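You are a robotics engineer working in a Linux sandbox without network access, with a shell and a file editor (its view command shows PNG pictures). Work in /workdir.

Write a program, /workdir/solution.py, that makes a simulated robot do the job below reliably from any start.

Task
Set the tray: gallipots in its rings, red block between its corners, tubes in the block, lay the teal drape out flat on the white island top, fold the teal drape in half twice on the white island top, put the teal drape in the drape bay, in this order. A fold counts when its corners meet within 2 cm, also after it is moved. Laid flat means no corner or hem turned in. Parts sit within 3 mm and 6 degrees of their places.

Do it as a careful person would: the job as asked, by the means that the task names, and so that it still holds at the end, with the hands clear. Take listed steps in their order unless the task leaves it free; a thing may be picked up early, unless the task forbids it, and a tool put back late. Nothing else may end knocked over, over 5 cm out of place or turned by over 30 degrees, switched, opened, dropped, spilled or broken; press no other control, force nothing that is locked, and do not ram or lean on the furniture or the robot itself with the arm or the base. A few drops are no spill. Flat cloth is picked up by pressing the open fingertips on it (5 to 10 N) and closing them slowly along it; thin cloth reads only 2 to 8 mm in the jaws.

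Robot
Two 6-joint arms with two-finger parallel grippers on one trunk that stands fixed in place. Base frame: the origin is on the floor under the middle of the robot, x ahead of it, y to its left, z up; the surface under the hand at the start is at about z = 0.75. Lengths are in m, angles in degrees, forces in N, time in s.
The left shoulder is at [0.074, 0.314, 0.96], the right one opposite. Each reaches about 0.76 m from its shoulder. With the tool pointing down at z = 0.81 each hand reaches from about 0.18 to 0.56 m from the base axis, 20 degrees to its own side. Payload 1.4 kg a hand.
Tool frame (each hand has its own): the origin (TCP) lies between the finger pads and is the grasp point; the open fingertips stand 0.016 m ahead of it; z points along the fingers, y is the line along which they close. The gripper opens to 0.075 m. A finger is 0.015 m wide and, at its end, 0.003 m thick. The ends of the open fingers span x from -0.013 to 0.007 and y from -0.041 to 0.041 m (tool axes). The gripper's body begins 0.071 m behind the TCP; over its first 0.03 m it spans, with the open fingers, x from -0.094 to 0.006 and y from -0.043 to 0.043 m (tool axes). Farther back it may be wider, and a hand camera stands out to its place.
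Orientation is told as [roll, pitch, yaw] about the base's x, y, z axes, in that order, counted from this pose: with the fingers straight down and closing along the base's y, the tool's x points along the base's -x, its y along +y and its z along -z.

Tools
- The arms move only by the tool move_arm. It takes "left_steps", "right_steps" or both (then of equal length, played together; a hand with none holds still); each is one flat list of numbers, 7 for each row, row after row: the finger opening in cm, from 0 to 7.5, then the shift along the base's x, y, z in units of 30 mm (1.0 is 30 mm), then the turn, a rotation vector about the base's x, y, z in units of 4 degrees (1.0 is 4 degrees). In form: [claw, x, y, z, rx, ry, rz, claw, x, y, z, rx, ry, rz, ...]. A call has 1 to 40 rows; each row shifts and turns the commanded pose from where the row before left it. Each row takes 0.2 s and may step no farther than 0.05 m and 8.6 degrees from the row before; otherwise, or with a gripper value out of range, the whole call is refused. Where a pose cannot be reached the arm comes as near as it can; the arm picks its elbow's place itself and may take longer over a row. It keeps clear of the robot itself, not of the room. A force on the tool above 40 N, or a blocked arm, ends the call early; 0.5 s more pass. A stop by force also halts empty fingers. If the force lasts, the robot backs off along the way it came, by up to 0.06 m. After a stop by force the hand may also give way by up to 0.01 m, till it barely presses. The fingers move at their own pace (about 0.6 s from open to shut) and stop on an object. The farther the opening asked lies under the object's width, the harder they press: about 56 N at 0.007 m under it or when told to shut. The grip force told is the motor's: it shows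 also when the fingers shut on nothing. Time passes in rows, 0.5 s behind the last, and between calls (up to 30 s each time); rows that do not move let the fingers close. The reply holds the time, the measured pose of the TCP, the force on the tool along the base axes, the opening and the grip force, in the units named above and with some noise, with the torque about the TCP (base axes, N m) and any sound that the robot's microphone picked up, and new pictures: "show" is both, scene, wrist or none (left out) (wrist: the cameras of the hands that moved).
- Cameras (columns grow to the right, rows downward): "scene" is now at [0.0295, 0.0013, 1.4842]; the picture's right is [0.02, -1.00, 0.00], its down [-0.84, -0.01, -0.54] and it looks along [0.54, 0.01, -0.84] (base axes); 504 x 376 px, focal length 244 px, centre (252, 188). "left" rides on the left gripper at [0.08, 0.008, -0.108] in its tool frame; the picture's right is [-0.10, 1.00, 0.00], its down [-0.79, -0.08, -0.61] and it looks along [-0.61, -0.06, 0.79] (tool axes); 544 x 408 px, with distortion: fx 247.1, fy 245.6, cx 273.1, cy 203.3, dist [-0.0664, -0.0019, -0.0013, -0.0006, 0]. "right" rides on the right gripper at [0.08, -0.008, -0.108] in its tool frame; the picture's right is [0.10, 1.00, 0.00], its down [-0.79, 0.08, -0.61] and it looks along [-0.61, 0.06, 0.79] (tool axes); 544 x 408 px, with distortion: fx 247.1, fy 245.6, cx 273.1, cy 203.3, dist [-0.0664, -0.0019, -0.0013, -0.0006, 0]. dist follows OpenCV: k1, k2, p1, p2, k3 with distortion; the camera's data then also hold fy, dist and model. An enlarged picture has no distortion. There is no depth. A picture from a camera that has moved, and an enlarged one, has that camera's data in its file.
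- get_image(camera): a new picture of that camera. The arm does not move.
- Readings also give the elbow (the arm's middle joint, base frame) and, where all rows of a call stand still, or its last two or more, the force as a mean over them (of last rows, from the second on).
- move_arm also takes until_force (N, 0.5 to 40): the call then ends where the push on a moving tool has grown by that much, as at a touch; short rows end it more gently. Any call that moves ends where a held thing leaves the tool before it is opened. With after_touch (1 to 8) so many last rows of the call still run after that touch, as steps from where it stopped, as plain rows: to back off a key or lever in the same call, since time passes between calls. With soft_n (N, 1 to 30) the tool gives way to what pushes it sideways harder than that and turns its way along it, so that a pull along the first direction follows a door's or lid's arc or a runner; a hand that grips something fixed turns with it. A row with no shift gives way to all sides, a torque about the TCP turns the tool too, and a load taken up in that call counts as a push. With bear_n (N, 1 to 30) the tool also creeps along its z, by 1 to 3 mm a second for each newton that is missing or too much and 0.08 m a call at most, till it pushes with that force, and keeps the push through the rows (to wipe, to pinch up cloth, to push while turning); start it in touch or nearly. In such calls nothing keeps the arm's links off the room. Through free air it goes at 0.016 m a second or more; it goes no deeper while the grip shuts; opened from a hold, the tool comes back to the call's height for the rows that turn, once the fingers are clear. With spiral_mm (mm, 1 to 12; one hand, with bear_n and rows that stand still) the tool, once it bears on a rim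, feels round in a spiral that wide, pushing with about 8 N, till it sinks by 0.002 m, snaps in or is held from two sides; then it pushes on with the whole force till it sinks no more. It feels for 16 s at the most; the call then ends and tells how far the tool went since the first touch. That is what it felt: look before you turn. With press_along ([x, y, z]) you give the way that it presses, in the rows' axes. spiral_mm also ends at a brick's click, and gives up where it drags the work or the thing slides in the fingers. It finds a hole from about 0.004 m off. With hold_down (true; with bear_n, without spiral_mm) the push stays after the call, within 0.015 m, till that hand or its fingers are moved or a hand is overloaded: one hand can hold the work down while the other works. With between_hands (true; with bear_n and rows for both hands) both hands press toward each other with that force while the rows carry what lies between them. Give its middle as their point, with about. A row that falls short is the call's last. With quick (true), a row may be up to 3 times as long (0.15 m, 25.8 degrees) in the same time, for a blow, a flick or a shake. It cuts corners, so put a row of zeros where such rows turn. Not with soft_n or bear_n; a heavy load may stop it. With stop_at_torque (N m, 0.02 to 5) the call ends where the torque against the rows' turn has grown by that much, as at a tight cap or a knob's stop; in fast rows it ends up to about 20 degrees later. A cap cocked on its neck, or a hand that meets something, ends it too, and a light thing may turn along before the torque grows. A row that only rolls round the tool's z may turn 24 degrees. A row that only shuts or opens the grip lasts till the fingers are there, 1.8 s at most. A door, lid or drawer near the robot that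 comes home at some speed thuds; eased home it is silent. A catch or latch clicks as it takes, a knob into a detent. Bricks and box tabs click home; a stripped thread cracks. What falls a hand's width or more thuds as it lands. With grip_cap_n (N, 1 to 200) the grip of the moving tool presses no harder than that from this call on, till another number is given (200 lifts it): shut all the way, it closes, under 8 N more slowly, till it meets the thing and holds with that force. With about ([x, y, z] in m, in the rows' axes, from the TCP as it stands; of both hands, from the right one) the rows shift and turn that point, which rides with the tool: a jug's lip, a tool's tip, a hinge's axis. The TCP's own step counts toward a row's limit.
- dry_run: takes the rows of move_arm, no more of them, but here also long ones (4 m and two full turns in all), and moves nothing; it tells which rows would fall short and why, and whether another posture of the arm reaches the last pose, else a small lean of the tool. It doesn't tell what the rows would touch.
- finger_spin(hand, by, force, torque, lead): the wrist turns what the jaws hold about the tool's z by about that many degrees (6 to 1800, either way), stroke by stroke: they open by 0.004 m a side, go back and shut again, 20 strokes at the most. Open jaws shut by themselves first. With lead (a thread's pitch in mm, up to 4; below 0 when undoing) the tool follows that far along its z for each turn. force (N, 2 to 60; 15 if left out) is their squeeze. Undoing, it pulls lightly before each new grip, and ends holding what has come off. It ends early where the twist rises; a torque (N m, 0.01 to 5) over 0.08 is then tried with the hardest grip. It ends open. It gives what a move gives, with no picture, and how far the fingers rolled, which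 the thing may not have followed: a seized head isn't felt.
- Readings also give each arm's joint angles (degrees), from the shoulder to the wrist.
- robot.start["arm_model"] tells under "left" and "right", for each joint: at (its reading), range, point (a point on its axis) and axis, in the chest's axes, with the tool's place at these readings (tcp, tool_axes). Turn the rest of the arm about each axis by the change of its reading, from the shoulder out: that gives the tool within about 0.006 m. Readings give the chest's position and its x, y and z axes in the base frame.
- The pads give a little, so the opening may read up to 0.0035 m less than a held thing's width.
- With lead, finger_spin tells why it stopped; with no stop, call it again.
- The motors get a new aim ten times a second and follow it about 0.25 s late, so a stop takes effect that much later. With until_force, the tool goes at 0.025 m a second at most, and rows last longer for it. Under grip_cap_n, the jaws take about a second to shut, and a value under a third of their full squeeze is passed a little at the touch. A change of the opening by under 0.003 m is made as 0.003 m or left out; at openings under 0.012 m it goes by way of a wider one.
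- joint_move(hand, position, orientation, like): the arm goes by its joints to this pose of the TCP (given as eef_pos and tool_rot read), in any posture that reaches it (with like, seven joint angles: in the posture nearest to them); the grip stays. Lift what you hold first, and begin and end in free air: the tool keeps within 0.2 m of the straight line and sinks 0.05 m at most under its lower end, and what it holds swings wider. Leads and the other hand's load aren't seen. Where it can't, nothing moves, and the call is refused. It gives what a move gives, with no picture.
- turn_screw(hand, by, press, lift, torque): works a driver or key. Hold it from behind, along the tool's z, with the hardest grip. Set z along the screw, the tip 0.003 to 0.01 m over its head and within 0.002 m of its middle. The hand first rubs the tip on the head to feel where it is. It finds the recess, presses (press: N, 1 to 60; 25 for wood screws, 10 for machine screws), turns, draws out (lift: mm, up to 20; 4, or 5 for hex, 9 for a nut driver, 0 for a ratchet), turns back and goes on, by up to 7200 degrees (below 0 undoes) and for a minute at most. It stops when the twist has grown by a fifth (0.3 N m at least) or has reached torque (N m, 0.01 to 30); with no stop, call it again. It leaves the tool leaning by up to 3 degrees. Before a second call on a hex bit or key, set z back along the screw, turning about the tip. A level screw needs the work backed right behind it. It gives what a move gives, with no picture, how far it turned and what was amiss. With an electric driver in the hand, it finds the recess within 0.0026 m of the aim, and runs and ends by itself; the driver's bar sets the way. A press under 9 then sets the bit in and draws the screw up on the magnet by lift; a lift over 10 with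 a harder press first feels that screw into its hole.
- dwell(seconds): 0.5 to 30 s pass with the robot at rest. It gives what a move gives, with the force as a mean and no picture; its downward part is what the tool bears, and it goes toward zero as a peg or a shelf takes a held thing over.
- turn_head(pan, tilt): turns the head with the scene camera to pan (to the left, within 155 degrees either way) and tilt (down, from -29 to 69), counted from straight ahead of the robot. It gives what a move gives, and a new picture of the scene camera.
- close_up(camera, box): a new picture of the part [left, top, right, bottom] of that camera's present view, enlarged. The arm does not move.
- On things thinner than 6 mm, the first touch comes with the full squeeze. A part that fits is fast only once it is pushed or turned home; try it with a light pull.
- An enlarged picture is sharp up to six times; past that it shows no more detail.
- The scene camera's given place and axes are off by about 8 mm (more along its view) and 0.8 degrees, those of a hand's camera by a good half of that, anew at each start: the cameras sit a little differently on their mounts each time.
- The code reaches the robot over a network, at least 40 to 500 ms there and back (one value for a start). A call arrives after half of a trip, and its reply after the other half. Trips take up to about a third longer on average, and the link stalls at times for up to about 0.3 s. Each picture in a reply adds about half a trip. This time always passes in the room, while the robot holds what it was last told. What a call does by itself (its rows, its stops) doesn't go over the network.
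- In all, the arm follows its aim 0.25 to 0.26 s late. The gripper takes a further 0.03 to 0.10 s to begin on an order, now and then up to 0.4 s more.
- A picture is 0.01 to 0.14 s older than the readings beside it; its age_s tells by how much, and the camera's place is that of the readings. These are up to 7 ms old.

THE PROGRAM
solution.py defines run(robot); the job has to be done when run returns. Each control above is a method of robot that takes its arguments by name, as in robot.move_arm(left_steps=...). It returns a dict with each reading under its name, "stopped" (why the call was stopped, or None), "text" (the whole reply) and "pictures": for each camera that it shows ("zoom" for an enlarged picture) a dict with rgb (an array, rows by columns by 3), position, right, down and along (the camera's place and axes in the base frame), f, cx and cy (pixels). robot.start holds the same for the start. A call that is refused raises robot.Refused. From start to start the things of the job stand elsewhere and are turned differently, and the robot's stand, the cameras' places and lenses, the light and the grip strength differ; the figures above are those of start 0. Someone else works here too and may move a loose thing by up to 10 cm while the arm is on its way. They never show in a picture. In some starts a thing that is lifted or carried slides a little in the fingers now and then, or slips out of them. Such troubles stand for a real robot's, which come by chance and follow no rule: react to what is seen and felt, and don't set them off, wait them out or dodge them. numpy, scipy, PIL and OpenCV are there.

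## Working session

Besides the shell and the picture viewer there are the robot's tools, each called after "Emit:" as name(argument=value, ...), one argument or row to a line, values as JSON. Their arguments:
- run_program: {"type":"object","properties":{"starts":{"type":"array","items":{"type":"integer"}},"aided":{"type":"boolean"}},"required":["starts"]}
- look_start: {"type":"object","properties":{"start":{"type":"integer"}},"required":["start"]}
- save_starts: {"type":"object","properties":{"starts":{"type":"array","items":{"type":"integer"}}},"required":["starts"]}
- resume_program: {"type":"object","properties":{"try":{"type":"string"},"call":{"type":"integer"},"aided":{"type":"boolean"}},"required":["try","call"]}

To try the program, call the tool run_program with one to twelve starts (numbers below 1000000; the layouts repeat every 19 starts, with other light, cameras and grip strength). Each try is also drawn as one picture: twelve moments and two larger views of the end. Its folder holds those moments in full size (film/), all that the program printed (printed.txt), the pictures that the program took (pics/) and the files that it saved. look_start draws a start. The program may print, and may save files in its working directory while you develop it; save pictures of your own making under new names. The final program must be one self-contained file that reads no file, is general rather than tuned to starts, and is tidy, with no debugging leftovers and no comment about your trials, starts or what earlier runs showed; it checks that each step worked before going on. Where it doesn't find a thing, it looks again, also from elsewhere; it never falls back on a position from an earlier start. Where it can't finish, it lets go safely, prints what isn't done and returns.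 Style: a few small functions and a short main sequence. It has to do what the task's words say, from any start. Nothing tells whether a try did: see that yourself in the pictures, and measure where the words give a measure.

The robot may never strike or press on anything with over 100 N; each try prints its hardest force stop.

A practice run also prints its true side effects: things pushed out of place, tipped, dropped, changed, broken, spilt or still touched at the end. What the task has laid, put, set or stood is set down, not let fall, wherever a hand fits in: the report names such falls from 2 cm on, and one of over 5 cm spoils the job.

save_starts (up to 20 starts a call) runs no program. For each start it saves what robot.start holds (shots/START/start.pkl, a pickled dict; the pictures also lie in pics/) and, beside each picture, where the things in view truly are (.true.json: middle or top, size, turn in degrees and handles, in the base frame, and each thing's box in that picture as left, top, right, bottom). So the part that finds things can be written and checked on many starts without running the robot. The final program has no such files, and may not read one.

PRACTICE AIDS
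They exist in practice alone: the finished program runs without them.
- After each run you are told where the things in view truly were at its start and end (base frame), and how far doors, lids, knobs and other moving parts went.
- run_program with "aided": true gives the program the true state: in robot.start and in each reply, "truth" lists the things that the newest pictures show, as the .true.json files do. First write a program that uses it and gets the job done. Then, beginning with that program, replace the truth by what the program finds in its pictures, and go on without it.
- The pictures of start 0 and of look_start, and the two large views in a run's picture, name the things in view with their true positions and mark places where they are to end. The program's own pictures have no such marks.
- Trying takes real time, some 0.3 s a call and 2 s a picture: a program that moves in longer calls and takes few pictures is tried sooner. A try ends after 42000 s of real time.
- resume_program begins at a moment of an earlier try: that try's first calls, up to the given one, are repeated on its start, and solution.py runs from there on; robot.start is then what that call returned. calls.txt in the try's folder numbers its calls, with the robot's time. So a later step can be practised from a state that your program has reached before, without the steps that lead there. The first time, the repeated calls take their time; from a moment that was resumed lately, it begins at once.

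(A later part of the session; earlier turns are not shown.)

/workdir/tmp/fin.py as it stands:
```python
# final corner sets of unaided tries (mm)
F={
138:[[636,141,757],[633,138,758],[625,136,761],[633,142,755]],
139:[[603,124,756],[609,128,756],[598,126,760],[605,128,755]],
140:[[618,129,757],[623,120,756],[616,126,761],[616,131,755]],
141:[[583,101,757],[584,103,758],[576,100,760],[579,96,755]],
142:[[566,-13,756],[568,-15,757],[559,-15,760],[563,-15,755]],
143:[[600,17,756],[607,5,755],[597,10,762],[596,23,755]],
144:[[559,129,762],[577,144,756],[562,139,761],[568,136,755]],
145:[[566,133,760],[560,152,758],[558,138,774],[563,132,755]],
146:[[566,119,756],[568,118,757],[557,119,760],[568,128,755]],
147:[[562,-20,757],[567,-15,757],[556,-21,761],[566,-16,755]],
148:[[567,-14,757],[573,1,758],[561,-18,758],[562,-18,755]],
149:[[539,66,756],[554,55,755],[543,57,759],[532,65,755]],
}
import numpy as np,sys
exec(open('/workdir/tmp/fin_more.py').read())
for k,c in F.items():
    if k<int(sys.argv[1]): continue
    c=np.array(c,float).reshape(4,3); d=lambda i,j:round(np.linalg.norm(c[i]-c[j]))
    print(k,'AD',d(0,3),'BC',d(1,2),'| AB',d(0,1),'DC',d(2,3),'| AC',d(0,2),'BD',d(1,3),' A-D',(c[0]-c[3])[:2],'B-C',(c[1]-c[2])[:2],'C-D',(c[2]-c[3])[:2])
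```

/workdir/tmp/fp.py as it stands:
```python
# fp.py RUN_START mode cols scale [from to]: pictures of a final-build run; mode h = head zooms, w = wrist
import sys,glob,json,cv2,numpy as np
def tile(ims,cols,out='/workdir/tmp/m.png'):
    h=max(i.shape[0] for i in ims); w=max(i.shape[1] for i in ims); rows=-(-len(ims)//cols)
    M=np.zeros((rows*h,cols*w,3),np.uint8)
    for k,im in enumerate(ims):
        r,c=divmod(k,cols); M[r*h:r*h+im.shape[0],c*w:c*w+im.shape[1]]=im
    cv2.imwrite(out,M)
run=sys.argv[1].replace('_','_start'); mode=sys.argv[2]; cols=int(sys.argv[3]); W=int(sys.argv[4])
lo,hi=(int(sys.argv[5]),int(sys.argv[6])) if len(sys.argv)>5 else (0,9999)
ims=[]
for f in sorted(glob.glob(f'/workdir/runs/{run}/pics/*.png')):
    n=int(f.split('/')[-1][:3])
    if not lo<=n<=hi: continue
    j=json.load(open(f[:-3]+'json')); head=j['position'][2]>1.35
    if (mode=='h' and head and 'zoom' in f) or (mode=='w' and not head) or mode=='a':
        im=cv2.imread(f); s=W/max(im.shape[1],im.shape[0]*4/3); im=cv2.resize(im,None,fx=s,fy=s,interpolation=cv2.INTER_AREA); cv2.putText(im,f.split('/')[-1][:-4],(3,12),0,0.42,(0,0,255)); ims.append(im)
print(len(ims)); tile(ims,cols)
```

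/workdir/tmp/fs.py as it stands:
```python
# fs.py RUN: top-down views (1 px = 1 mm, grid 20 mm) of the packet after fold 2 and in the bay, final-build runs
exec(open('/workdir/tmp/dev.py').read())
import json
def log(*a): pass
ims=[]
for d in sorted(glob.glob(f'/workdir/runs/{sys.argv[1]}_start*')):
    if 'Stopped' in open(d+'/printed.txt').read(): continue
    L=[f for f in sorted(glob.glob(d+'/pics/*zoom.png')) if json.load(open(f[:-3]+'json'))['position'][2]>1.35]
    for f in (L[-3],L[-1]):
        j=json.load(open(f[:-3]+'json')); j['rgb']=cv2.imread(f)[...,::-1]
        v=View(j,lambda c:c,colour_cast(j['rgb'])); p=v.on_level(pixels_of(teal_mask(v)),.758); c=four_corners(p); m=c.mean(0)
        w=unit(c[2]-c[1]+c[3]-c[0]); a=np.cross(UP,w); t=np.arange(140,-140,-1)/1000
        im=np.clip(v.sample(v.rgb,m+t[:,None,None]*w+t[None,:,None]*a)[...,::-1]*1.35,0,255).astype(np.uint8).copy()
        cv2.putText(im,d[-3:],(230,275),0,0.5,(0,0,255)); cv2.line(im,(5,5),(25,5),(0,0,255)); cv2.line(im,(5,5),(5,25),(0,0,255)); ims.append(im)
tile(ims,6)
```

Emit:
run_program(
  starts=[302,303,304,305,306,307,308,309,310,311],
)

```text
start 302: the program ran to its end; ended at 708 s after 411 calls; force stops 0; side effects: none; picture: runs/182_start302/film.png
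truly, at the start (base frame, m): steel gallipot middle [0.27, 0.384, 0.765], turned -102.0 degrees; steel gallipot middle [0.338, 0.396, 0.765], turned 77.0 degrees; red tube block middle [0.433, 0.363, 0.764], turned -89.0 degrees; flushing tube middle [0.504, 0.361, 0.794], turned -74.0 degrees; flushing tube middle [0.546, 0.373, 0.794], turned -74.0 degrees; teal drape middle [0.376, -0.252, 0.756], its own corners [[0.3, -0.092, 0.751], [0.216, -0.435, 0.751], [0.434, -0.387, 0.751], [0.516, -0.061, 0.751]], 48% lying open; white island top top [0.475, -0.165, 0.75], turned -90.0 degrees; drape bay top [0.486, 0.18, 0.754], turned -90.0 degrees; transfer tray middle [0.428, 0.18, 0.76], turned -90.0 degrees; island labels drawer middle [0.36, 0.115, 0.617], slid to 0.0 (shut 0.0, open 0.361); white tube stand middle [0.525, 0.367, 0.763], turned -74.0 degrees
truly, at the end (base frame, m): steel gallipot middle [0.299, 0.268, 0.77], turned -136.0 degrees; steel gallipot middle [0.299, 0.198, 0.769], turned 54.0 degrees; red tube block middle [0.3, 0.105, 0.768], turned -90.0 degrees; flushing tube middle [0.3, 0.09, 0.799], turned -126.0 degrees; flushing tube middle [0.299, 0.121, 0.799], turned -132.0 degrees; teal drape middle [0.48, 0.184, 0.761], its own corners [[0.566, 0.078, 0.757], [0.573, 0.095, 0.758], [0.562, 0.092, 0.76], [0.561, 0.08, 0.755]], 25% lying open; white island top top [0.475, -0.165, 0.75], turned -90.0 degrees; drape bay top [0.486, 0.18, 0.754], turned -90.0 degrees; island denuding drawer middle [0.36, -0.495, 0.617], slid to 0.0 (shut 0.0, open 0.361); yellow carry incubator lid middle [0.329, -0.905, 0.913], turned to -0.0 degrees (shut 0.0, open 95.0); white tube stand middle [0.523, 0.367, 0.763], turned -74.0 degrees; yellow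 carry incubator middle [0.34, -0.905, 0.838], turned 90.0 degrees
truly, parts that move: island labels drawer slides from 0 (shut) to 361 (open) mm: 0 at the start, 0 to 0 on the way, 0 at the end; island denuding drawer slides from 0 (shut) to 361 (open) mm: 0 at the start, 0 to 0 on the way, 0 at the end; yellow carry incubator lid turns from 0 (shut) to 95 (open) degrees: -0 at the start, -0 to -0 on the way, -0 at the end; island tissue drawer slides from 0 (shut) to 361 (open) mm: 0 at the start, 0 to 0 on the way, 0 at the end; island blocks drawer slides from 0 (shut) to 361 (open) mm: 0 at the start, 0 to 0 on the way, 0 at the end; island fourth cable flap turns from 0 (shut) to 95 (open) degrees: -0 at the start, -0 to -0 on the way, -0 at the end; island third cable flap turns from 0 (shut) to 95 (open) degrees: -0 at the start, -0 to -0 on the way, -0 at the end

start 303: the program ran to its end; ended at 781 s after 515 calls; force stops 0; side effects: none; picture: runs/182_start303/film.png
truly, at the start (base frame, m): steel gallipot middle [0.264, 0.394, 0.765], turned 2.0 degrees; steel gallipot middle [0.339, 0.383, 0.765], turned -96.0 degrees; red tube block middle [0.463, 0.364, 0.764], turned -113.0 degrees; flushing tube middle [0.559, 0.379, 0.794], turned -73.0 degrees; flushing tube middle [0.601, 0.392, 0.794], turned -73.0 degrees; teal drape middle [0.411, -0.253, 0.756], its own corners [[0.267, -0.152, 0.751], [0.363, -0.491, 0.751], [0.529, -0.342, 0.751], [0.439, -0.018, 0.751]], 48% lying open; white island top top [0.475, -0.165, 0.75], turned -90.0 degrees; drape bay top [0.486, 0.18, 0.754], turned -90.0 degrees; transfer tray middle [0.428, 0.18, 0.76], turned -90.0 degrees; island labels drawer middle [0.36, 0.115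, 0.617], slid to 0.0 (shut 0.0, open 0.361)
truly, at the end (base frame, m): steel gallipot middle [0.3, 0.268, 0.77], turned -18.0 degrees; steel gallipot middle [0.299, 0.198, 0.769], turned -112.0 degrees; red tube block middle [0.3, 0.106, 0.768], turned -89.0 degrees; flushing tube middle [0.301, 0.09, 0.799], turned -133.0 degrees; flushing tube middle [0.299, 0.122, 0.799], turned -131.0 degrees; teal drape middle [0.481, 0.194, 0.76], its own corners [[0.565, 0.095, 0.756], [0.57, 0.093, 0.757], [0.567, 0.1, 0.759], [0.556, 0.093, 0.755]], 26% lying open; white island top top [0.475, -0.165, 0.75], turned -90.0 degrees; drape bay top [0.486, 0.18, 0.754], turned -90.0 degrees; island denuding drawer middle [0.36, -0.495, 0.617], slid to 0.0 (shut 0.0, open 0.361); yellow carry incubator lid middle [0.329, -0.905, 0.913], turned to -0.0 degrees (shut 0.0, open 95.0); yellow carry incubator middle [0.34, -0.905, 0.838], turned 90.0 degrees
truly, parts that move: island labels drawer slides from 0 (shut) to 361 (open) mm: 0 at the start, 0 to 0 on the way, 0 at the end; island denuding drawer slides from 0 (shut) to 361 (open) mm: 0 at the start, 0 to 0 on the way, 0 at the end; yellow carry incubator lid turns from 0 (shut) to 95 (open) degrees: -0 at the start, -0 to -0 on the way, -0 at the end; island tissue drawer slides from 0 (shut) to 361 (open) mm: 0 at the start, 0 to 0 on the way, 0 at the end; island blocks drawer slides from 0 (shut) to 361 (open) mm: 0 at the start, 0 to 0 on the way, 0 at the end; island fourth cable flap turns from 0 (shut) to 95 (open) degrees: -0 at the start, -0 to -0 on the way, -0 at the end; island third cable flap turns from 0 (shut) to 95 (open) degrees: -0 at the start, -0 to -0 on the way, -0 at the end

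start 304: the program ran to its end; ended at 801 s after 525 calls; force stops 0; side effects: none; picture: runs/182_start304/film.png
truly, at the start (base frame, m): steel gallipot middle [0.287, 0.375, 0.765], turned -32.0 degrees; steel gallipot middle [0.36, 0.375, 0.765], turned -90.0 degrees; red tube block middle [0.425, 0.362, 0.764], turned -100.0 degrees; flushing tube middle [0.519, 0.37, 0.794], turned -107.0 degrees; flushing tube middle [0.561, 0.357, 0.794], turned -107.0 degrees; teal drape middle [0.434, -0.245, 0.756], its own corners [[0.354, -0.088, 0.751], [0.28, -0.433, 0.751], [0.496, -0.38, 0.751], [0.569, -0.05, 0.751]], 48% lying open; white island top top [0.475, -0.165, 0.75], turned -90.0 degrees; drape bay top [0.486, 0.18, 0.754], turned -90.0 degrees; transfer tray middle [0.428, 0.18, 0.76], turned -90.0 degrees; island labels drawer middle [0.36, 0.115, 0.617], slid to 0.0 (shut 0.0, open 0.361); white tube stand middle [0.54, 0.363, 0.763], turned -107.0 degrees
truly, at the end (base frame, m): steel gallipot middle [0.301, 0.198, 0.769], turned -49.0 degrees; steel gallipot middle [0.299, 0.268, 0.769], turned -94.0 degrees; red tube block middle [0.3, 0.106, 0.768], turned -90.0 degrees; flushing tube middle [0.301, 0.091, 0.799], turned -169.0 degrees; flushing tube middle [0.301, 0.122, 0.799], turned -163.0 degrees; teal drape middle [0.477, 0.18, 0.761], its own corners [[0.559, 0.075, 0.756], [0.559, 0.074, 0.758], [0.554, 0.076, 0.76], [0.551, 0.075, 0.755]], 24% lying open; white island top top [0.475, -0.165, 0.75], turned -90.0 degrees; drape bay top [0.486, 0.18, 0.754], turned -90.0 degrees; island denuding drawer middle [0.36, -0.495, 0.617], slid to 0.0 (shut 0.0, open 0.361); yellow carry incubator lid middle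 [0.329, -0.905, 0.913], turned to -0.0 degrees (shut 0.0, open 95.0); yellow carry incubator middle [0.34, -0.905, 0.838], turned 90.0 degrees; white tube stand middle [0.536, 0.363, 0.763], turned -107.0 degrees; yellow carry incubator power switch middle [0.472, -0.843, 0.807], turned to -11.0 degrees (shut -11.0, open 11.0)
truly, parts that move: island labels drawer slides from 0 (shut) to 361 (open) mm: 0 at the start, 0 to 0 on the way, 0 at the end; island denuding drawer slides from 0 (shut) to 361 (open) mm: 0 at the start, 0 to 0 on the way, 0 at the end; yellow carry incubator lid turns from 0 (shut) to 95 (open) degrees: -0 at the start, -0 to -0 on the way, -0 at the end; island tissue drawer slides from 0 (shut) to 361 (open) mm: 0 at the start, 0 to 0 on the way, 0 at the end; island fourth cable flap turns from 0 (shut) to 95 (open) degrees: -0 at the start, -0 to -0 on the way, -0 at the end; island blocks drawer slides from 0 (shut) to 361 (open) mm: 0 at the start, 0 to 0 on the way, 0 at the end; island third cable flap turns from 0 (shut) to 95 (open) degrees: -0 at the start, -0 to -0 on the way, -0 at the end; yellow carry incubator power switch turns from -11 (shut) to 11 (open) degrees: -11 at the start, -11 to -11 on the way, -11 at the end

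start 305: the program ran to its end; ended at 656 s after 410 calls; force stops 0; side effects: none; picture: runs/182_start305/film.png
truly, at the start (base frame, m): steel gallipot middle [0.282, 0.377, 0.765], turned 84.0 degrees; steel gallipot middle [0.344, 0.351, 0.765], turned -84.0 degrees; red tube block middle [0.429, 0.376, 0.764], turned -93.0 degrees; flushing tube middle [0.496, 0.386, 0.794], turned -88.0 degrees; flushing tube middle [0.54, 0.387, 0.794], turned -88.0 degrees; teal drape middle [0.413, -0.225, 0.756], its own corners [[0.325, -0.072, 0.751], [0.269, -0.42, 0.751], [0.482, -0.356, 0.751], [0.538, -0.023, 0.752]], 47% lying open; white island top top [0.475, -0.165, 0.75], turned -90.0 degrees; drape bay top [0.486, 0.18, 0.754], turned -90.0 degrees; transfer tray middle [0.428, 0.18, 0.76], turned -90.0 degrees; island labels drawer middle [0.36, 0.115, 0.617], slid to 0.0 (shut 0.0, open 0.361); white tube stand middle [0.518, 0.387, 0.763], turned -88.0 degrees
truly, at the end (base frame, m): steel gallipot middle [0.299, 0.268, 0.769], turned 66.0 degrees; steel gallipot middle [0.299, 0.198, 0.769], turned -119.0 degrees; red tube block middle [0.3, 0.106, 0.768], turned -90.0 degrees; flushing tube middle [0.299, 0.088, 0.799], turned -147.0 degrees; flushing tube middle [0.3, 0.122, 0.799], turned -149.0 degrees; teal drape middle [0.484, 0.189, 0.76], its own corners [[0.57, 0.089, 0.756], [0.572, 0.087, 0.757], [0.564, 0.087, 0.76], [0.563, 0.087, 0.755]], 25% lying open; white island top top [0.475, -0.165, 0.75], turned -90.0 degrees; drape bay top [0.486, 0.18, 0.754], turned -90.0 degrees; island denuding drawer middle [0.36, -0.495, 0.617], slid to 0.0 (shut 0.0, open 0.361); yellow carry incubator lid middle [0.329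, -0.905, 0.913], turned to -0.0 degrees (shut 0.0, open 95.0); white tube stand middle [0.516, 0.387, 0.763], turned -89.0 degrees; yellow carry incubator middle [0.34, -0.905, 0.838], turned 90.0 degrees; yellow carry incubator power switch middle [0.472, -0.843, 0.807], turned to -11.0 degrees (shut -11.0, open 11.0)
truly, parts that move: island labels drawer slides from 0 (shut) to 361 (open) mm: 0 at the start, 0 to 0 on the way, 0 at the end; island denuding drawer slides from 0 (shut) to 361 (open) mm: 0 at the start, 0 to 0 on the way, 0 at the end; yellow carry incubator lid turns from 0 (shut) to 95 (open) degrees: -0 at the start, -0 to -0 on the way, -0 at the end; island tissue drawer slides from 0 (shut) to 361 (open) mm: 0 at the start, 0 to 0 on the way, 0 at the end; yellow carry incubator power switch turns from -11 (shut) to 11 (open) degrees: -11 at the start, -11 to -11 on the way, -11 at the end; island blocks drawer slides from 0 (shut) to 361 (open) mm: 0 at the start, 0 to 0 on the way, 0 at the end; island fourth cable flap turns from 0 (shut) to 95 (open) degrees: -0 at the start, -0 to -0 on the way, -0 at the end; island third cable flap turns from 0 (shut) to 95 (open) degrees: -0 at the start, -0 to -0 on the way, -0 at the end

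start 306: the program ran to its end; ended at 725 s after 448 calls; force stops 0; side effects: none; picture: runs/182_start306/film.png
truly, at the start (base frame, m): steel gallipot middle [0.286, 0.352, 0.765], turned -104.0 degrees; steel gallipot middle [0.37, 0.327, 0.765], turned -84.0 degrees; red tube block middle [0.484, 0.326, 0.764], turned -111.0 degrees; flushing tube middle [0.573, 0.314, 0.794], turned -62.0 degrees; flushing tube middle [0.612, 0.335, 0.794], turned -62.0 degrees; teal drape middle [0.353, -0.274, 0.756], its own corners [[0.236, -0.142, 0.751], [0.249, -0.494, 0.751], [0.446, -0.39, 0.751], [0.435, -0.053, 0.751]], 48% lying open; white island top top [0.475, -0.215, 0.75], turned -90.0 degrees; drape bay top [0.486, 0.13, 0.754], turned -90.0 degrees; transfer tray middle [0.428, 0.13, 0.76], turned -90.0 degrees; island labels drawer middle [0.36, 0.065, 0.617], slid to 0.0 (shut 0.0, open 0.361); white tube stand middle [0.593, 0.324, 0.763], turned -62.0 degrees
truly, at the end (base frame, m): steel gallipot middle [0.299, 0.218, 0.769], turned -117.0 degrees; steel gallipot middle [0.3, 0.148, 0.769], turned -89.0 degrees; red tube block middle [0.3, 0.056, 0.768], turned -90.0 degrees; flushing tube middle [0.299, 0.04, 0.799], turned -112.0 degrees; flushing tube middle [0.3, 0.072, 0.799], turned -115.0 degrees; teal drape middle [0.475, 0.138, 0.76], its own corners [[0.551, 0.031, 0.757], [0.555, 0.035, 0.757], [0.544, 0.027, 0.76], [0.545, 0.028, 0.755]], 25% lying open; white island top top [0.475, -0.215, 0.75], turned -90.0 degrees; drape bay top [0.486, 0.13, 0.754], turned -90.0 degrees; island denuding drawer middle [0.36, -0.545, 0.617], slid to 0.0 (shut 0.0, open 0.361)
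truly, parts that move: island labels drawer slides from 0 (shut) to 361 (open) mm: 0 at the start, 0 to 0 on the way, 0 at the end; island denuding drawer slides from 0 (shut) to 361 (open) mm: 0 at the start, 0 to 0 on the way, 0 at the end; yellow carry incubator lid turns from 0 (shut) to 95 (open) degrees: -0 at the start, -0 to -0 on the way, -0 at the end; island tissue drawer slides from 0 (shut) to 361 (open) mm: 0 at the start, 0 to 0 on the way, 0 at the end; island blocks drawer slides from 0 (shut) to 361 (open) mm: 0 at the start, 0 to 0 on the way, 0 at the end; island fourth cable flap turns from 0 (shut) to 95 (open) degrees: -0 at the start, -0 to -0 on the way, -0 at the end; island third cable flap turns from 0 (shut) to 95 (open) degrees: -0 at the start, -0 to -0 on the way, -0 at the end

start 307: the program ran to its end; ended at 260 s after 171 calls; force stops 0; side effects: none; picture: runs/182_start307/film.png
truly, at the start (base frame, m): steel gallipot middle [0.314, 0.423, 0.765], turned 122.0 degrees; steel gallipot middle [0.399, 0.449, 0.765], turned -63.0 degrees; red tube block middle [0.531, 0.421, 0.764], turned -99.0 degrees; flushing tube middle [0.629, 0.447, 0.794], turned -86.0 degrees; flushing tube middle [0.673, 0.45, 0.794], turned -86.0 degrees; teal drape middle [0.429, -0.178, 0.756], its own corners [[0.363, -0.015, 0.751], [0.259, -0.352, 0.751], [0.479, -0.318, 0.751], [0.58, 0.004, 0.751]], 47% lying open; white island top top [0.525, -0.115, 0.75], turned -90.0 degrees; drape bay top [0.536, 0.23, 0.754], turned -90.0 degrees; transfer tray middle [0.478, 0.23, 0.76], turned -90.0 degrees; island labels drawer middle [0.41, 0.165, 0.617], slid to 0.0 (shut 0.0, open 0.361)
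truly, at the end (base frame, m): steel gallipot middle [0.509, 0.275, 0.777], turned 95.0 degrees; steel gallipot middle [0.399, 0.449, 0.765], turned -63.0 degrees; red tube block middle [0.531, 0.421, 0.764], turned -99.0 degrees; flushing tube middle [0.629, 0.447, 0.794], turned -86.0 degrees; flushing tube middle [0.673, 0.45, 0.794], turned -86.0 degrees; teal drape middle [0.429, -0.178, 0.756], its own corners [[0.363, -0.015, 0.751], [0.259, -0.352, 0.751], [0.479, -0.318, 0.751], [0.58, 0.004, 0.751]], 47% lying open; white island top top [0.525, -0.115, 0.75], turned -90.0 degrees; drape bay top [0.537, 0.229, 0.754], turned -90.0 degrees; yellow carry incubator lid middle [0.379, -0.855, 0.913], turned to -0.0 degrees (shut 0.0, open 95.0); island denuding drawer middle [0.41, -0.445, 0.617], slid to 0.0 (shut 0.0, open 0.361); yellow carry incubator middle [0.39, -0.855, 0.838], turned 90.0 degrees; transfer tray middle [0.479, 0.228, 0.76], turned -90.0 degrees
truly, parts that move: island labels drawer slides from 0 (shut) to 361 (open) mm: 0 at the start, 0 to 0 on the way, 0 at the end; island denuding drawer slides from 0 (shut) to 361 (open) mm: 0 at the start, 0 to 0 on the way, 0 at the end; yellow carry incubator lid turns from 0 (shut) to 95 (open) degrees: -0 at the start, -0 to -0 on the way, -0 at the end; island tissue drawer slides from 0 (shut) to 361 (open) mm: 0 at the start, 0 to 0 on the way, 0 at the end; island fourth cable flap turns from 0 (shut) to 95 (open) degrees: -0 at the start, -0 to -0 on the way, -0 at the end
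Stopped because a gallipot would not sit in its place. Not done: set the tray, lay the drape out flat, fold the drape in half, turn it for the second fold, fold it in half again, put the drape in its bay.

start 308: the program ran to its end; ended at 674 s after 451 calls; force stops 0; side effects: none; picture: runs/182_start308/film.png
truly, at the start (base frame, m): steel gallipot middle [0.306, 0.308, 0.765], turned -158.0 degrees; steel gallipot middle [0.438, 0.328, 0.765], turned -105.0 degrees; red tube block middle [0.497, 0.331, 0.764], turned -91.0 degrees; flushing tube middle [0.553, 0.345, 0.794], turned -90.0 degrees; flushing tube middle [0.597, 0.345, 0.794], turned -90.0 degrees; teal drape middle [0.443, -0.259, 0.756], its own corners [[0.305, -0.148, 0.751], [0.378, -0.493, 0.751], [0.554, -0.357, 0.751], [0.486, -0.026, 0.751]], 47% lying open; white island top top [0.525, -0.215, 0.75], turned -90.0 degrees; drape bay top [0.536, 0.13, 0.754], turned -90.0 degrees; transfer tray middle [0.478, 0.13, 0.76], turned -90.0 degrees; island labels drawer middle [0.41, 0.065, 0.617], slid to 0.0 (shut 0.0, open 0.361); white tube stand middle [0.575, 0.345, 0.763], turned -90.0 degrees
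truly, at the end (base frame, m): steel gallipot middle [0.349, 0.148, 0.769], turned -162.0 degrees; steel gallipot middle [0.349, 0.218, 0.769], turned -109.0 degrees; red tube block middle [0.35, 0.055, 0.768], turned -90.0 degrees; flushing tube middle [0.351, 0.039, 0.799], turned -146.0 degrees; flushing tube middle [0.351, 0.07, 0.799], turned -146.0 degrees; teal drape middle [0.507, -0.229, 0.756], its own corners [[0.551, -0.35, 0.753], [0.563, -0.349, 0.752], [0.557, -0.339, 0.761], [0.546, -0.347, 0.751]], 26% lying open; white island top top [0.525, -0.215, 0.75], turned -90.0 degrees; drape bay top [0.536, 0.13, 0.754], turned -90.0 degrees; island denuding drawer middle [0.41, -0.545, 0.617], slid to 0.0 (shut 0.0, open 0.361)
truly, parts that move: island labels drawer slides from 0 (shut) to 361 (open) mm: 0 at the start, 0 to 0 on the way, 0 at the end; island denuding drawer slides from 0 (shut) to 361 (open) mm: 0 at the start, 0 to 0 on the way, 0 at the end; island tissue drawer slides from 0 (shut) to 361 (open) mm: 0 at the start, 0 to 0 on the way, 0 at the end; island blocks drawer slides from 0 (shut) to 361 (open) mm: 0 at the start, 0 to 0 on the way, 0 at the end; island fourth cable flap turns from 0 (shut) to 95 (open) degrees: -0 at the start, -0 to -0 on the way, -0 at the end; island third cable flap turns from 0 (shut) to 95 (open) degrees: -0 at the start, -0 to -0 on the way, -0 at the end
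Stopped because the drape is out of the right arm's reach. Not done: fold it in half again, put the drape in its bay.

start 309: the program ran to its end; ended at 731 s after 392 calls; force stops 0; side effects: none; picture: runs/182_start309/film.png
truly, at the start (base frame, m): steel gallipot middle [0.297, 0.436, 0.765], turned -108.0 degrees; steel gallipot middle [0.391, 0.409, 0.765], turned -100.0 degrees; red tube block middle [0.505, 0.425, 0.764], turned -90.0 degrees; flushing tube middle [0.578, 0.427, 0.794], turned -68.0 degrees; flushing tube middle [0.619, 0.443, 0.794], turned -68.0 degrees; teal drape middle [0.461, -0.187, 0.756], its own corners [[0.399, -0.021, 0.751], [0.286, -0.355, 0.751], [0.508, -0.327, 0.751], [0.617, -0.009, 0.751]], 48% lying open; white island top top [0.525, -0.115, 0.75], turned -90.0 degrees; drape bay top [0.536, 0.23, 0.754], turned -90.0 degrees; transfer tray middle [0.478, 0.23, 0.76], turned -90.0 degrees; island labels drawer middle [0.41, 0.165, 0.617], slid to 0.0 (shut 0.0, open 0.361)
truly, at the end (base frame, m): steel gallipot middle [0.349, 0.318, 0.769], turned -137.0 degrees; steel gallipot middle [0.35, 0.248, 0.769], turned -118.0 degrees; red tube block middle [0.35, 0.155, 0.768], turned -90.0 degrees; flushing tube middle [0.35, 0.139, 0.799], turned -132.0 degrees; flushing tube middle [0.35, 0.172, 0.799], turned -131.0 degrees; teal drape middle [0.524, 0.233, 0.759], its own corners [[0.6, 0.114, 0.761], [0.608, 0.134, 0.757], [0.595, 0.139, 0.762], [0.588, 0.114, 0.755]], 26% lying open; white island top top [0.525, -0.115, 0.75], turned -90.0 degrees; drape bay top [0.536, 0.23, 0.754], turned -90.0 degrees; yellow carry incubator lid middle [0.379, -0.855, 0.913], turned to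 -0.0 degrees (shut 0.0, open 95.0); yellow carry incubator middle [0.39, -0.855, 0.838], turned 90.0 degrees; island denuding drawer middle [0.41, -0.445, 0.617], slid to 0.0 (shut 0.0, open 0.361)
truly, parts that move: island labels drawer slides from 0 (shut) to 361 (open) mm: 0 at the start, 0 to 0 on the way, 0 at the end; yellow carry incubator lid turns from 0 (shut) to 95 (open) degrees: -0 at the start, -0 to -0 on the way, -0 at the end; island denuding drawer slides from 0 (shut) to 361 (open) mm: 0 at the start, 0 to 0 on the way, 0 at the end; island tissue drawer slides from 0 (shut) to 361 (open) mm: 0 at the start, 0 to 0 on the way, 0 at the end; island fourth cable flap turns from 0 (shut) to 95 (open) degrees: -0 at the start, -0 to -0 on the way, -0 at the end; island blocks drawer slides from 0 (shut) to 361 (open) mm: 0 at the start, 0 to 0 on the way, 0 at the end; island third cable flap turns from 0 (shut) to 95 (open) degrees: -0 at the start, -0 to -0 on the way, -0 at the end

start 310: the program ran to its end; ended at 773 s after 416 calls; force stops 0; side effects: none; picture: runs/182_start310/film.png
truly, at the start (base frame, m): steel gallipot middle [0.335, 0.45, 0.765], turned -66.0 degrees; steel gallipot middle [0.407, 0.444, 0.765], turned -100.0 degrees; red tube block middle [0.478, 0.443, 0.764], turned -91.0 degrees; flushing tube middle [0.542, 0.437, 0.794], turned -93.0 degrees; flushing tube middle [0.586, 0.435, 0.794], turned -93.0 degrees; teal drape middle [0.432, -0.176, 0.756], its own corners [[0.348, -0.021, 0.751], [0.283, -0.368, 0.751], [0.497, -0.309, 0.751], [0.562, 0.022, 0.751]], 48% lying open; white island top top [0.525, -0.115, 0.75], turned -90.0 degrees; drape bay top [0.536, 0.23, 0.754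], turned -90.0 degrees; transfer tray middle [0.478, 0.23, 0.76], turned -90.0 degrees; white tube stand middle [0.564, 0.436, 0.763], turned -93.0 degrees; island labels drawer middle [0.41, 0.165, 0.617], slid to 0.0 (shut 0.0, open 0.361)
truly, at the end (base frame, m): steel gallipot middle [0.349, 0.248, 0.769], turned -95.0 degrees; steel gallipot middle [0.35, 0.318, 0.769], turned -124.0 degrees; red tube block middle [0.349, 0.155, 0.768], turned -90.0 degrees; flushing tube middle [0.349, 0.139, 0.799], turned -158.0 degrees; flushing tube middle [0.349, 0.171, 0.799], turned -156.0 degrees; teal drape middle [0.527, 0.243, 0.761], its own corners [[0.609, 0.14, 0.756], [0.612, 0.143, 0.757], [0.598, 0.141, 0.76], [0.604, 0.139, 0.755]], 24% lying open; white island top top [0.525, -0.115, 0.75], turned -90.0 degrees; drape bay top [0.536, 0.23, 0.754], turned -90.0 degrees; yellow carry incubator lid middle [0.379, -0.855, 0.913], turned to -0.0 degrees (shut 0.0, open 95.0); island denuding drawer middle [0.41, -0.445, 0.617], slid to 0.0 (shut 0.0, open 0.361); yellow carry incubator middle [0.39, -0.855, 0.838], turned 90.0 degrees; white tube stand middle [0.564, 0.436, 0.763], turned -93.0 degrees
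truly, parts that move: island labels drawer slides from 0 (shut) to 361 (open) mm: 0 at the start, 0 to 0 on the way, 0 at the end; island denuding drawer slides from 0 (shut) to 361 (open) mm: 0 at the start, 0 to 0 on the way, 0 at the end; yellow carry incubator lid turns from 0 (shut) to 95 (open) degrees: -0 at the start, -0 to -0 on the way, -0 at the end; island tissue drawer slides from 0 (shut) to 361 (open) mm: 0 at the start, 0 to 0 on the way, 0 at the end; island blocks drawer slides from 0 (shut) to 361 (open) mm: 0 at the start, 0 to 0 on the way, 0 at the end; island fourth cable flap turns from 0 (shut) to 95 (open) degrees: -0 at the start, -0 to -0 on the way, -0 at the end; island third cable flap turns from 0 (shut) to 95 (open) degrees: -0 at the start, -0 to -0 on the way, -0 at the end

start 311: the program ran to its end; ended at 671 s after 424 calls; force stops 0; side effects: none; picture: runs/182_start311/film.png
truly, at the start (base frame, m): steel gallipot middle [0.292, 0.447, 0.765], turned -98.0 degrees; steel gallipot middle [0.354, 0.402, 0.765], turned -90.0 degrees; red tube block middle [0.469, 0.431, 0.764], turned -92.0 degrees; flushing tube middle [0.595, 0.449, 0.794], turned -102.0 degrees; flushing tube middle [0.638, 0.44, 0.794], turned -102.0 degrees; teal drape middle [0.428, -0.198, 0.756], its own corners [[0.322, -0.057, 0.751], [0.308, -0.41, 0.751], [0.512, -0.32, 0.751], [0.527, 0.017, 0.751]], 47% lying open; white island top top [0.525, -0.115, 0.75], turned -90.0 degrees; drape bay top [0.536, 0.23, 0.754], turned -90.0 degrees; transfer tray middle [0.478, 0.23, 0.76], turned -90.0 degrees; white tube stand middle [0.617, 0.445, 0.763], turned -102.0 degrees; island labels drawer middle [0.41, 0.165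, 0.617], slid to 0.0 (shut 0.0, open 0.361)
truly, at the end (base frame, m): steel gallipot middle [0.35, 0.319, 0.769], turned -132.0 degrees; steel gallipot middle [0.35, 0.248, 0.77], turned -109.0 degrees; red tube block middle [0.349, 0.155, 0.768], turned -90.0 degrees; flushing tube middle [0.349, 0.139, 0.799], turned -167.0 degrees; flushing tube middle [0.349, 0.172, 0.799], turned -165.0 degrees; teal drape middle [0.531, 0.244, 0.761], its own corners [[0.616, 0.143, 0.756], [0.62, 0.148, 0.758], [0.61, 0.144, 0.76], [0.615, 0.141, 0.755]], 25% lying open; white island top top [0.525, -0.115, 0.75], turned -90.0 degrees; drape bay top [0.536, 0.23, 0.754], turned -90.0 degrees; yellow carry incubator lid middle [0.379, -0.855, 0.913], turned to -0.0 degrees (shut 0.0, open 95.0); island denuding drawer middle [0.41, -0.445, 0.617], slid to 0.0 (shut 0.0, open 0.361); yellow carry incubator middle [0.39, -0.855, 0.838], turned 90.0 degrees; yellow carry incubator power switch middle [0.522, -0.793, 0.807], turned to -11.0 degrees (shut -11.0, open 11.0)
truly, parts that move: island labels drawer slides from 0 (shut) to 361 (open) mm: 0 at the start, 0 to 0 on the way, 0 at the end; island denuding drawer slides from 0 (shut) to 361 (open) mm: 0 at the start, 0 to 0 on the way, 0 at the end; yellow carry incubator lid turns from 0 (shut) to 95 (open) degrees: -0 at the start, -0 to -0 on the way, -0 at the end; island tissue drawer slides from 0 (shut) to 361 (open) mm: 0 at the start, 0 to 0 on the way, 0 at the end; island blocks drawer slides from 0 (shut) to 361 (open) mm: 0 at the start, 0 to 0 on the way, 0 at the end; island fourth cable flap turns from 0 (shut) to 95 (open) degrees: -0 at the start, -0 to -0 on the way, -0 at the end; island third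 cable flap turns from 0 (shut) to 95 (open) degrees: -0 at the start, -0 to -0 on the way, -0 at the end; yellow carry incubator latch turns from 0 (shut) to 90 (open) degrees: 0 at the start, 0 to 0 on the way, 0 at the end
```

```bash
cd /workdir && cat >> tmp/fin_more.py <<'E'
F[302]=[566,78,757,573,95,758,562,92,760,561,80,755]
F[303]=[565,95,756,570,93,757,567,100,759,556,93,755]
F[304]=[559,75,756,559,74,758,554,76,760,551,75,755]
F[305]=[570,89,756,572,87,757,564,87,760,563,87,755]
F[306]=[551,31,757,555,35,757,544,27,760,545,28,755]
F[308]=[551,-350,753,563,-349,752,557,-339,761,546,-347,751]
F[309]=[600,114,761,608,134,757,595,139,762,588,114,755]
F[310]=[609,140,756,612,143,757,598,141,760,604,139,755]
F[311]=[616,143,756,620,148,758,610,144,760,615,141,755]
E
python3 tmp/fin.py 302; python3 tmp/fs.py 182; python3 -c "
import cv2; im=cv2.imread('tmp/m.png'); cv2.imwrite('tmp/m1.png',cv2.resize(im,None,fx=0.75,fy=0.75,interpolation=cv2.INTER_AREA))"; ls runs/182_start308/pics | tail -1; python3 tmp/fp.py 182_308 h 5 280 385 600; cp tmp/m.png tmp/m2.png; ls runs/182_start307/pics/*.png | wc -l; python3 tmp/fp.py 182_307 w 8 200 40 600
```

```text
302 AD 6 BC 12 | AB 18 DC 13 | AC 15 BD 19  A-D [ 5. -2.] B-C [11.  3.] C-D [ 1. 12.]
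303 AD 9 BC 8 | AB 5 DC 14 | AC 6 BD 14  A-D [9. 2.] B-C [ 3. -7.] C-D [11.  7.]
304 AD 8 BC 6 | AB 2 DC 6 | AC 6 BD 9  A-D [8. 0.] B-C [ 5. -2.] C-D [3. 1.]
305 AD 7 BC 9 | AB 3 DC 5 | AC 7 BD 9  A-D [7. 2.] B-C [8. 0.] C-D [1. 0.]
306 AD 7 BC 14 | AB 6 DC 5 | AC 9 BD 12  A-D [6. 3.] B-C [11.  8.] C-D [-1. -1.]
308 AD 6 BC 15 | AB 12 DC 17 | AC 15 BD 17  A-D [ 5. -3.] B-C [  6. -10.] C-D [11.  8.]
309 AD 13 BC 15 | AB 22 DC 27 | AC 26 BD 28  A-D [12.  0.] B-C [13. -5.] C-D [ 7. 25.]
310 AD 5 BC 14 | AB 4 DC 8 | AC 12 BD 9  A-D [5. 1.] B-C [14.  2.] C-D [-6.  2.]
311 AD 2 BC 11 | AB 7 DC 8 | AC 7 BD 9  A-D [1. 2.] B-C [10.  4.] C-D [-5.  3.]
488_zoom.png
11
55
20
```

View /workdir/tmp/m1.png

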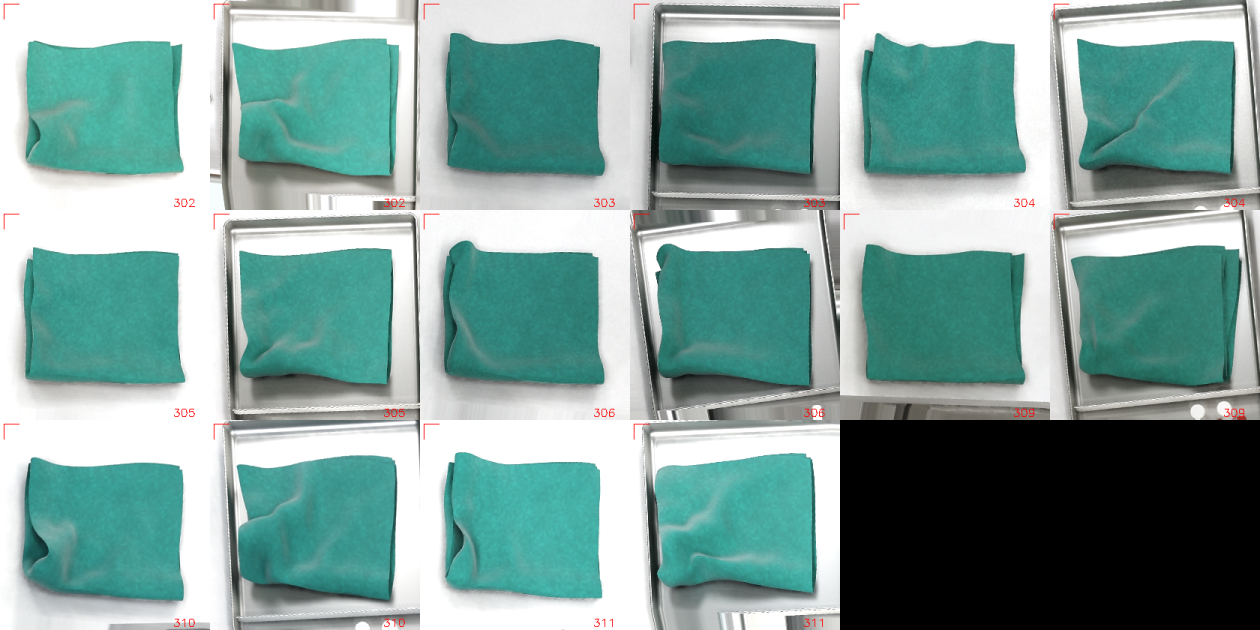

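View /workdir/tmp/m2.png

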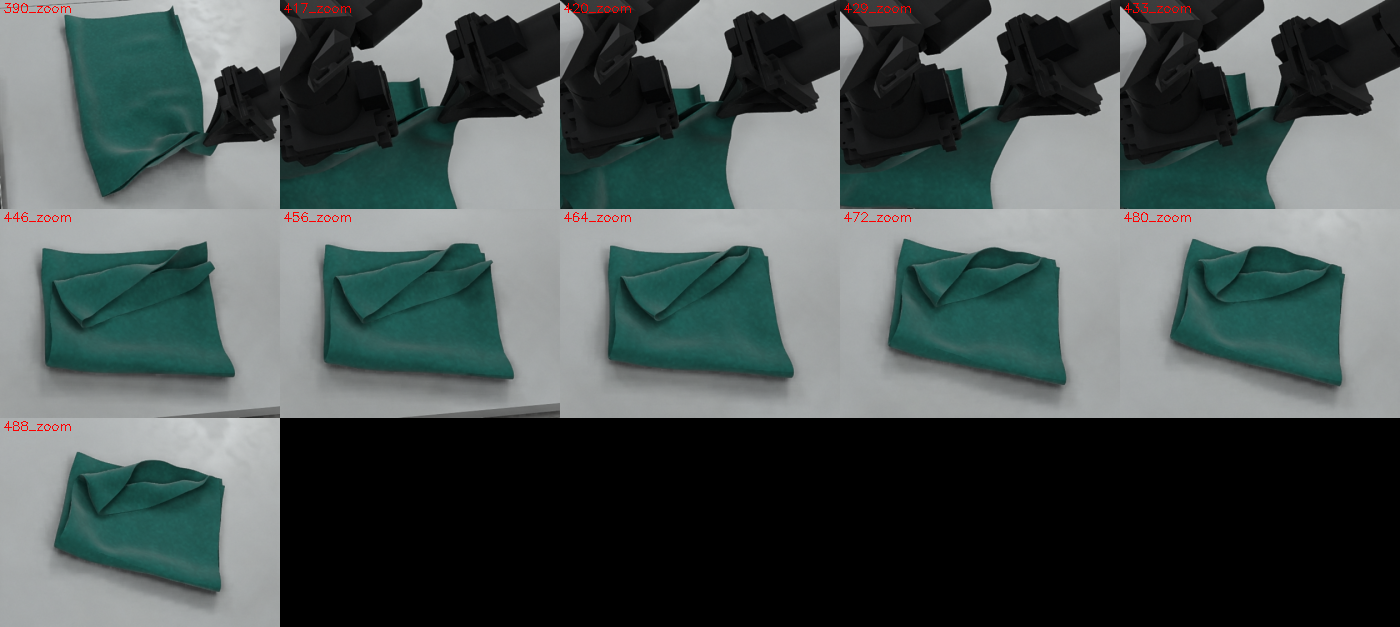

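View /workdir/tmp/m.png

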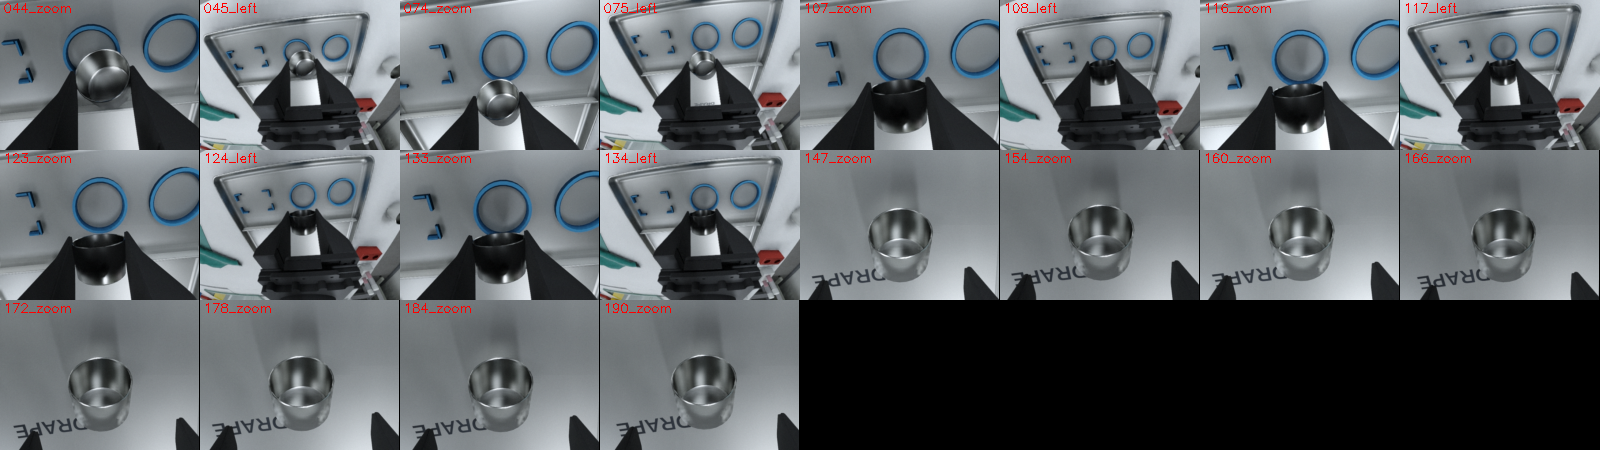

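```bash
cd /workdir && sed -n '/^def held_part\|^def in_hand\|^def line_up/,/^def set_tray/p' solution.py | head -170
```

```text
def line_up(rig, arm, foot, mouth, play):
    """Sets base and elbow so that the shoulder alone takes a point in the hand to a mouth just below it.

    Slow joints go in jerks, so this is done by trial; returns the number of trials. A blocked hand backs off.
    """
    way = np.sign(arm.way[:3])
    for count in range(80):
        point = placed(arm.pose, foot)
        levers, above = levers_of(arm, point), point[2] - mouth[2]
        short = np.linalg.solve(levers, mouth - point)
        aside = np.linalg.norm(levers - np.outer(levers[:, 1], levers[2] / levers[2, 1]), axis=0)
        step = np.clip(short * 0.7, -0.006, 0.006) * (np.abs(short) * aside > play)
        step[1] = (np.sign(0.011 - above) + np.sign(0.002 - above)) * 0.0006 / levers[2, 1]
        if not (step.any() or way.any()) or arm.width < 0.005:
            break
        if np.abs(arm.aim - arm.angles)[:3].max() > 0.033:
            rig.move({arm: [shifted(arm.pose, UP * 0.012)]}, speed=0.05, learn=False)
            break
        rig.play({arm: [arm.aim + np.r_[step + (np.sign(step) - way) * FRICTION[:3] / 2, 0, 0, 0]]})
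        way, arm.way = np.sign(step), np.zeros(6)
    return count


def sink(rig, arm, foot, ends):
    """Takes a point in the hand through these places with the wrist at rest; returns how far it fell short."""
    point, aim, aims = placed(arm.pose, foot), arm.aim, []
    levers = levers_of(arm, point)
    for run in np.diff([point, *ends], axis=0):
        count = 1 + int(np.linalg.norm(run) / 0.004)
        step = np.r_[np.linalg.solve(levers, run) / count, 0, 0, 0]
        way = np.sign(step) * (np.abs(step) > 0.002)
        aim, arm.way = aim + (way - arm.way) * FRICTION / 2, way
        aims += [aim + step * (index + 1) for index in range(count)]
        aim = aims[-1]
    rig.play({arm: aims})
    return (placed(arm.pose, foot) - ends[-1])[2]


def put(rig, arm, part, held, tray, goal):
    """Lowers the held part into its place, looking at both on the way, and begins anew if it catches on the rim.

    A part that will not go in as it is held is set aside, to be taken anew.
    """
    for _ in range(8 if part is TUBE else 3):
        for looks in range(6):
            seen, tray = watch(rig, part, arm.pose @ held, tray, goal, HELD_DOUBTS, part is TUBE)
            held = held if seen is None else np.linalg.inv(arm.pose) @ seen
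            mouth, foot = placed(tray @ goal, UP * part.sunk), held[:3, 3]
            arc = levers_of(arm, mouth)[:, 1] / levers_of(arm, mouth)[2, 1]
            if not looks:
                over, lean = upright(mouth, heading((tray @ goal)[:3, 0])), toward(arm.bearing(mouth) - 90) * 0.055
                rig.move({arm: [shifted(over, arc * 0.013, lean * (part is TUBE)) @ np.linalg.inv(held)]}, speed=0.05)
            trials = line_up(rig, arm, foot, mouth, 0.0004 + 0.0001 * looks if part is TUBE and looks else 0.001)
            check_held(arm, part)
            if looks and (not trials or part is not TUBE):
                break
        if part is BLOCK and seen is not None and block_roll(rig, arm, arm.pose @ held) > 0.13:
            break
        point, depth = placed(arm.pose, foot), min(part.sunk, 0.008)
        if sink(rig, arm, foot, [point - arc * (point[2] - mouth[2] + 0.0015), mouth - UP * depth]) < depth / 2:
            sink(rig, arm, foot, [mouth - UP * (part.sunk - 0.001)])
            return tray
        rig.move({arm: [shifted(arm.pose, UP * 0.022)]}, speed=0.05, learn=False)
    set_aside(rig, arm, part, held, tray)
    raise Slipped(f"the {part.name} does not go into its place as it is held")


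def stands_in_hole(rig, arm, tray, goal):
    """Whether this hand sees a tube's tint straight over the hole."""
    view = rig.zoom(around(placed(tray @ goal, UP * 0.02), 0.055), arm)
    axis = placed(sight_hole(view, tray, goal[:3, 3]) @ goal, [np.outer(np.linspace(0.028, 0.036, 5), UP)])
    return np.median(view.sample(pinkness(view), axis)) > 0.18


def sits(rig, arm, part, tray, goal):
    """Lets go of the part, and tells whether it stands in its place; one that leans on the rim is nudged in."""
    hand, top = arm.pose, frame(UP * part.size[2])
    for _ in range(4):
        rig.grip([arm], min(0.072, part.size[1] * 1.3))
        rig.move({arm: [shifted(hand, UP * 0.035)]}, speed=0.05, learn=False)
        if part is TUBE:
            return all(stands_in_hole(rig, eye, tray, goal) for eye in rig.arms)
        pose, tray = watch(rig, part, tray @ goal, tray, goal, [0.004, 0.004, 0.0002, 0.1, 0.1, 0.1], True)
        off = np.ones(6) if pose is None else gap(tray @ goal @ top, pose @ top)
        if np.linalg.norm(off[:2]) < 0.002 and np.linalg.norm(off[3:]) < 0.085:
            return True
        if np.linalg.norm(off[:2]) > 0.008:
            break
        rig.move({arm: [hand]}, speed=0.05, learn=False)
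        rig.grip([arm], 0)
        rig.move({arm: [shifted(arm.pose, unit(level(off, 0)) * 0.004)]}, speed=0.02, learn=False)
    return False


def withdraw(rig, arm):
    """Opens the fingers and takes the hand up and back to its resting place."""
    if arm.opening == 0:
        rig.grip([arm], min(OPEN, arm.width + 0.014))
    rise = max(0, TOP + 0.125 - arm.point[2])
    pose, outward = backed(arm.pose, rise), toward(arm.bearing(arm.point))
    if not arm.solve(pose, arm.angles)[1]:
        pose = shifted(arm.pose, unit(UP + outward * np.sign(arm.angles[2] - ELBOW_FOLDED)) * rise)
    rig.move({arm: [pose]}, speed=0.12)
    rig.travel({arm: rest_pose(arm)})


def set_part(rig, tray, step):
    part, place = PLACES[step]
    arm = rig.left
    for misses in range(9):
        try:
            pose, fallen = choose_part(rig, tray, step, misses)
            if fallen:
                pose = stand_up(rig, arm, tray, lay_in_bay(rig, arm, tray, pose))
            if part is TUBE:
                rig.travel({rig.right: hand_pose(placed(tray, place) + UP * 0.16 - toward(50) * 0.19, 50, 17)})
            held = take(rig, arm, BARE_TUBE if part is TUBE and is_on(tray, pose) else part, pose)
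            if part is BLOCK:
                check_block(rig, arm, held, tray)
            goal = upright(place, bring(rig, arm, part, held, tray, place))
            seated = sits(rig, arm, part, put(rig, arm, part, held, tray, goal), goal)
        except Slipped:
            seated = False
        for hand in rig.arms if part is TUBE else [arm]:
            withdraw(rig, hand)
        if seated:
            return
    raise Failed(f"a {part.name} would not sit in its place")


def set_tray(rig, tray):
```

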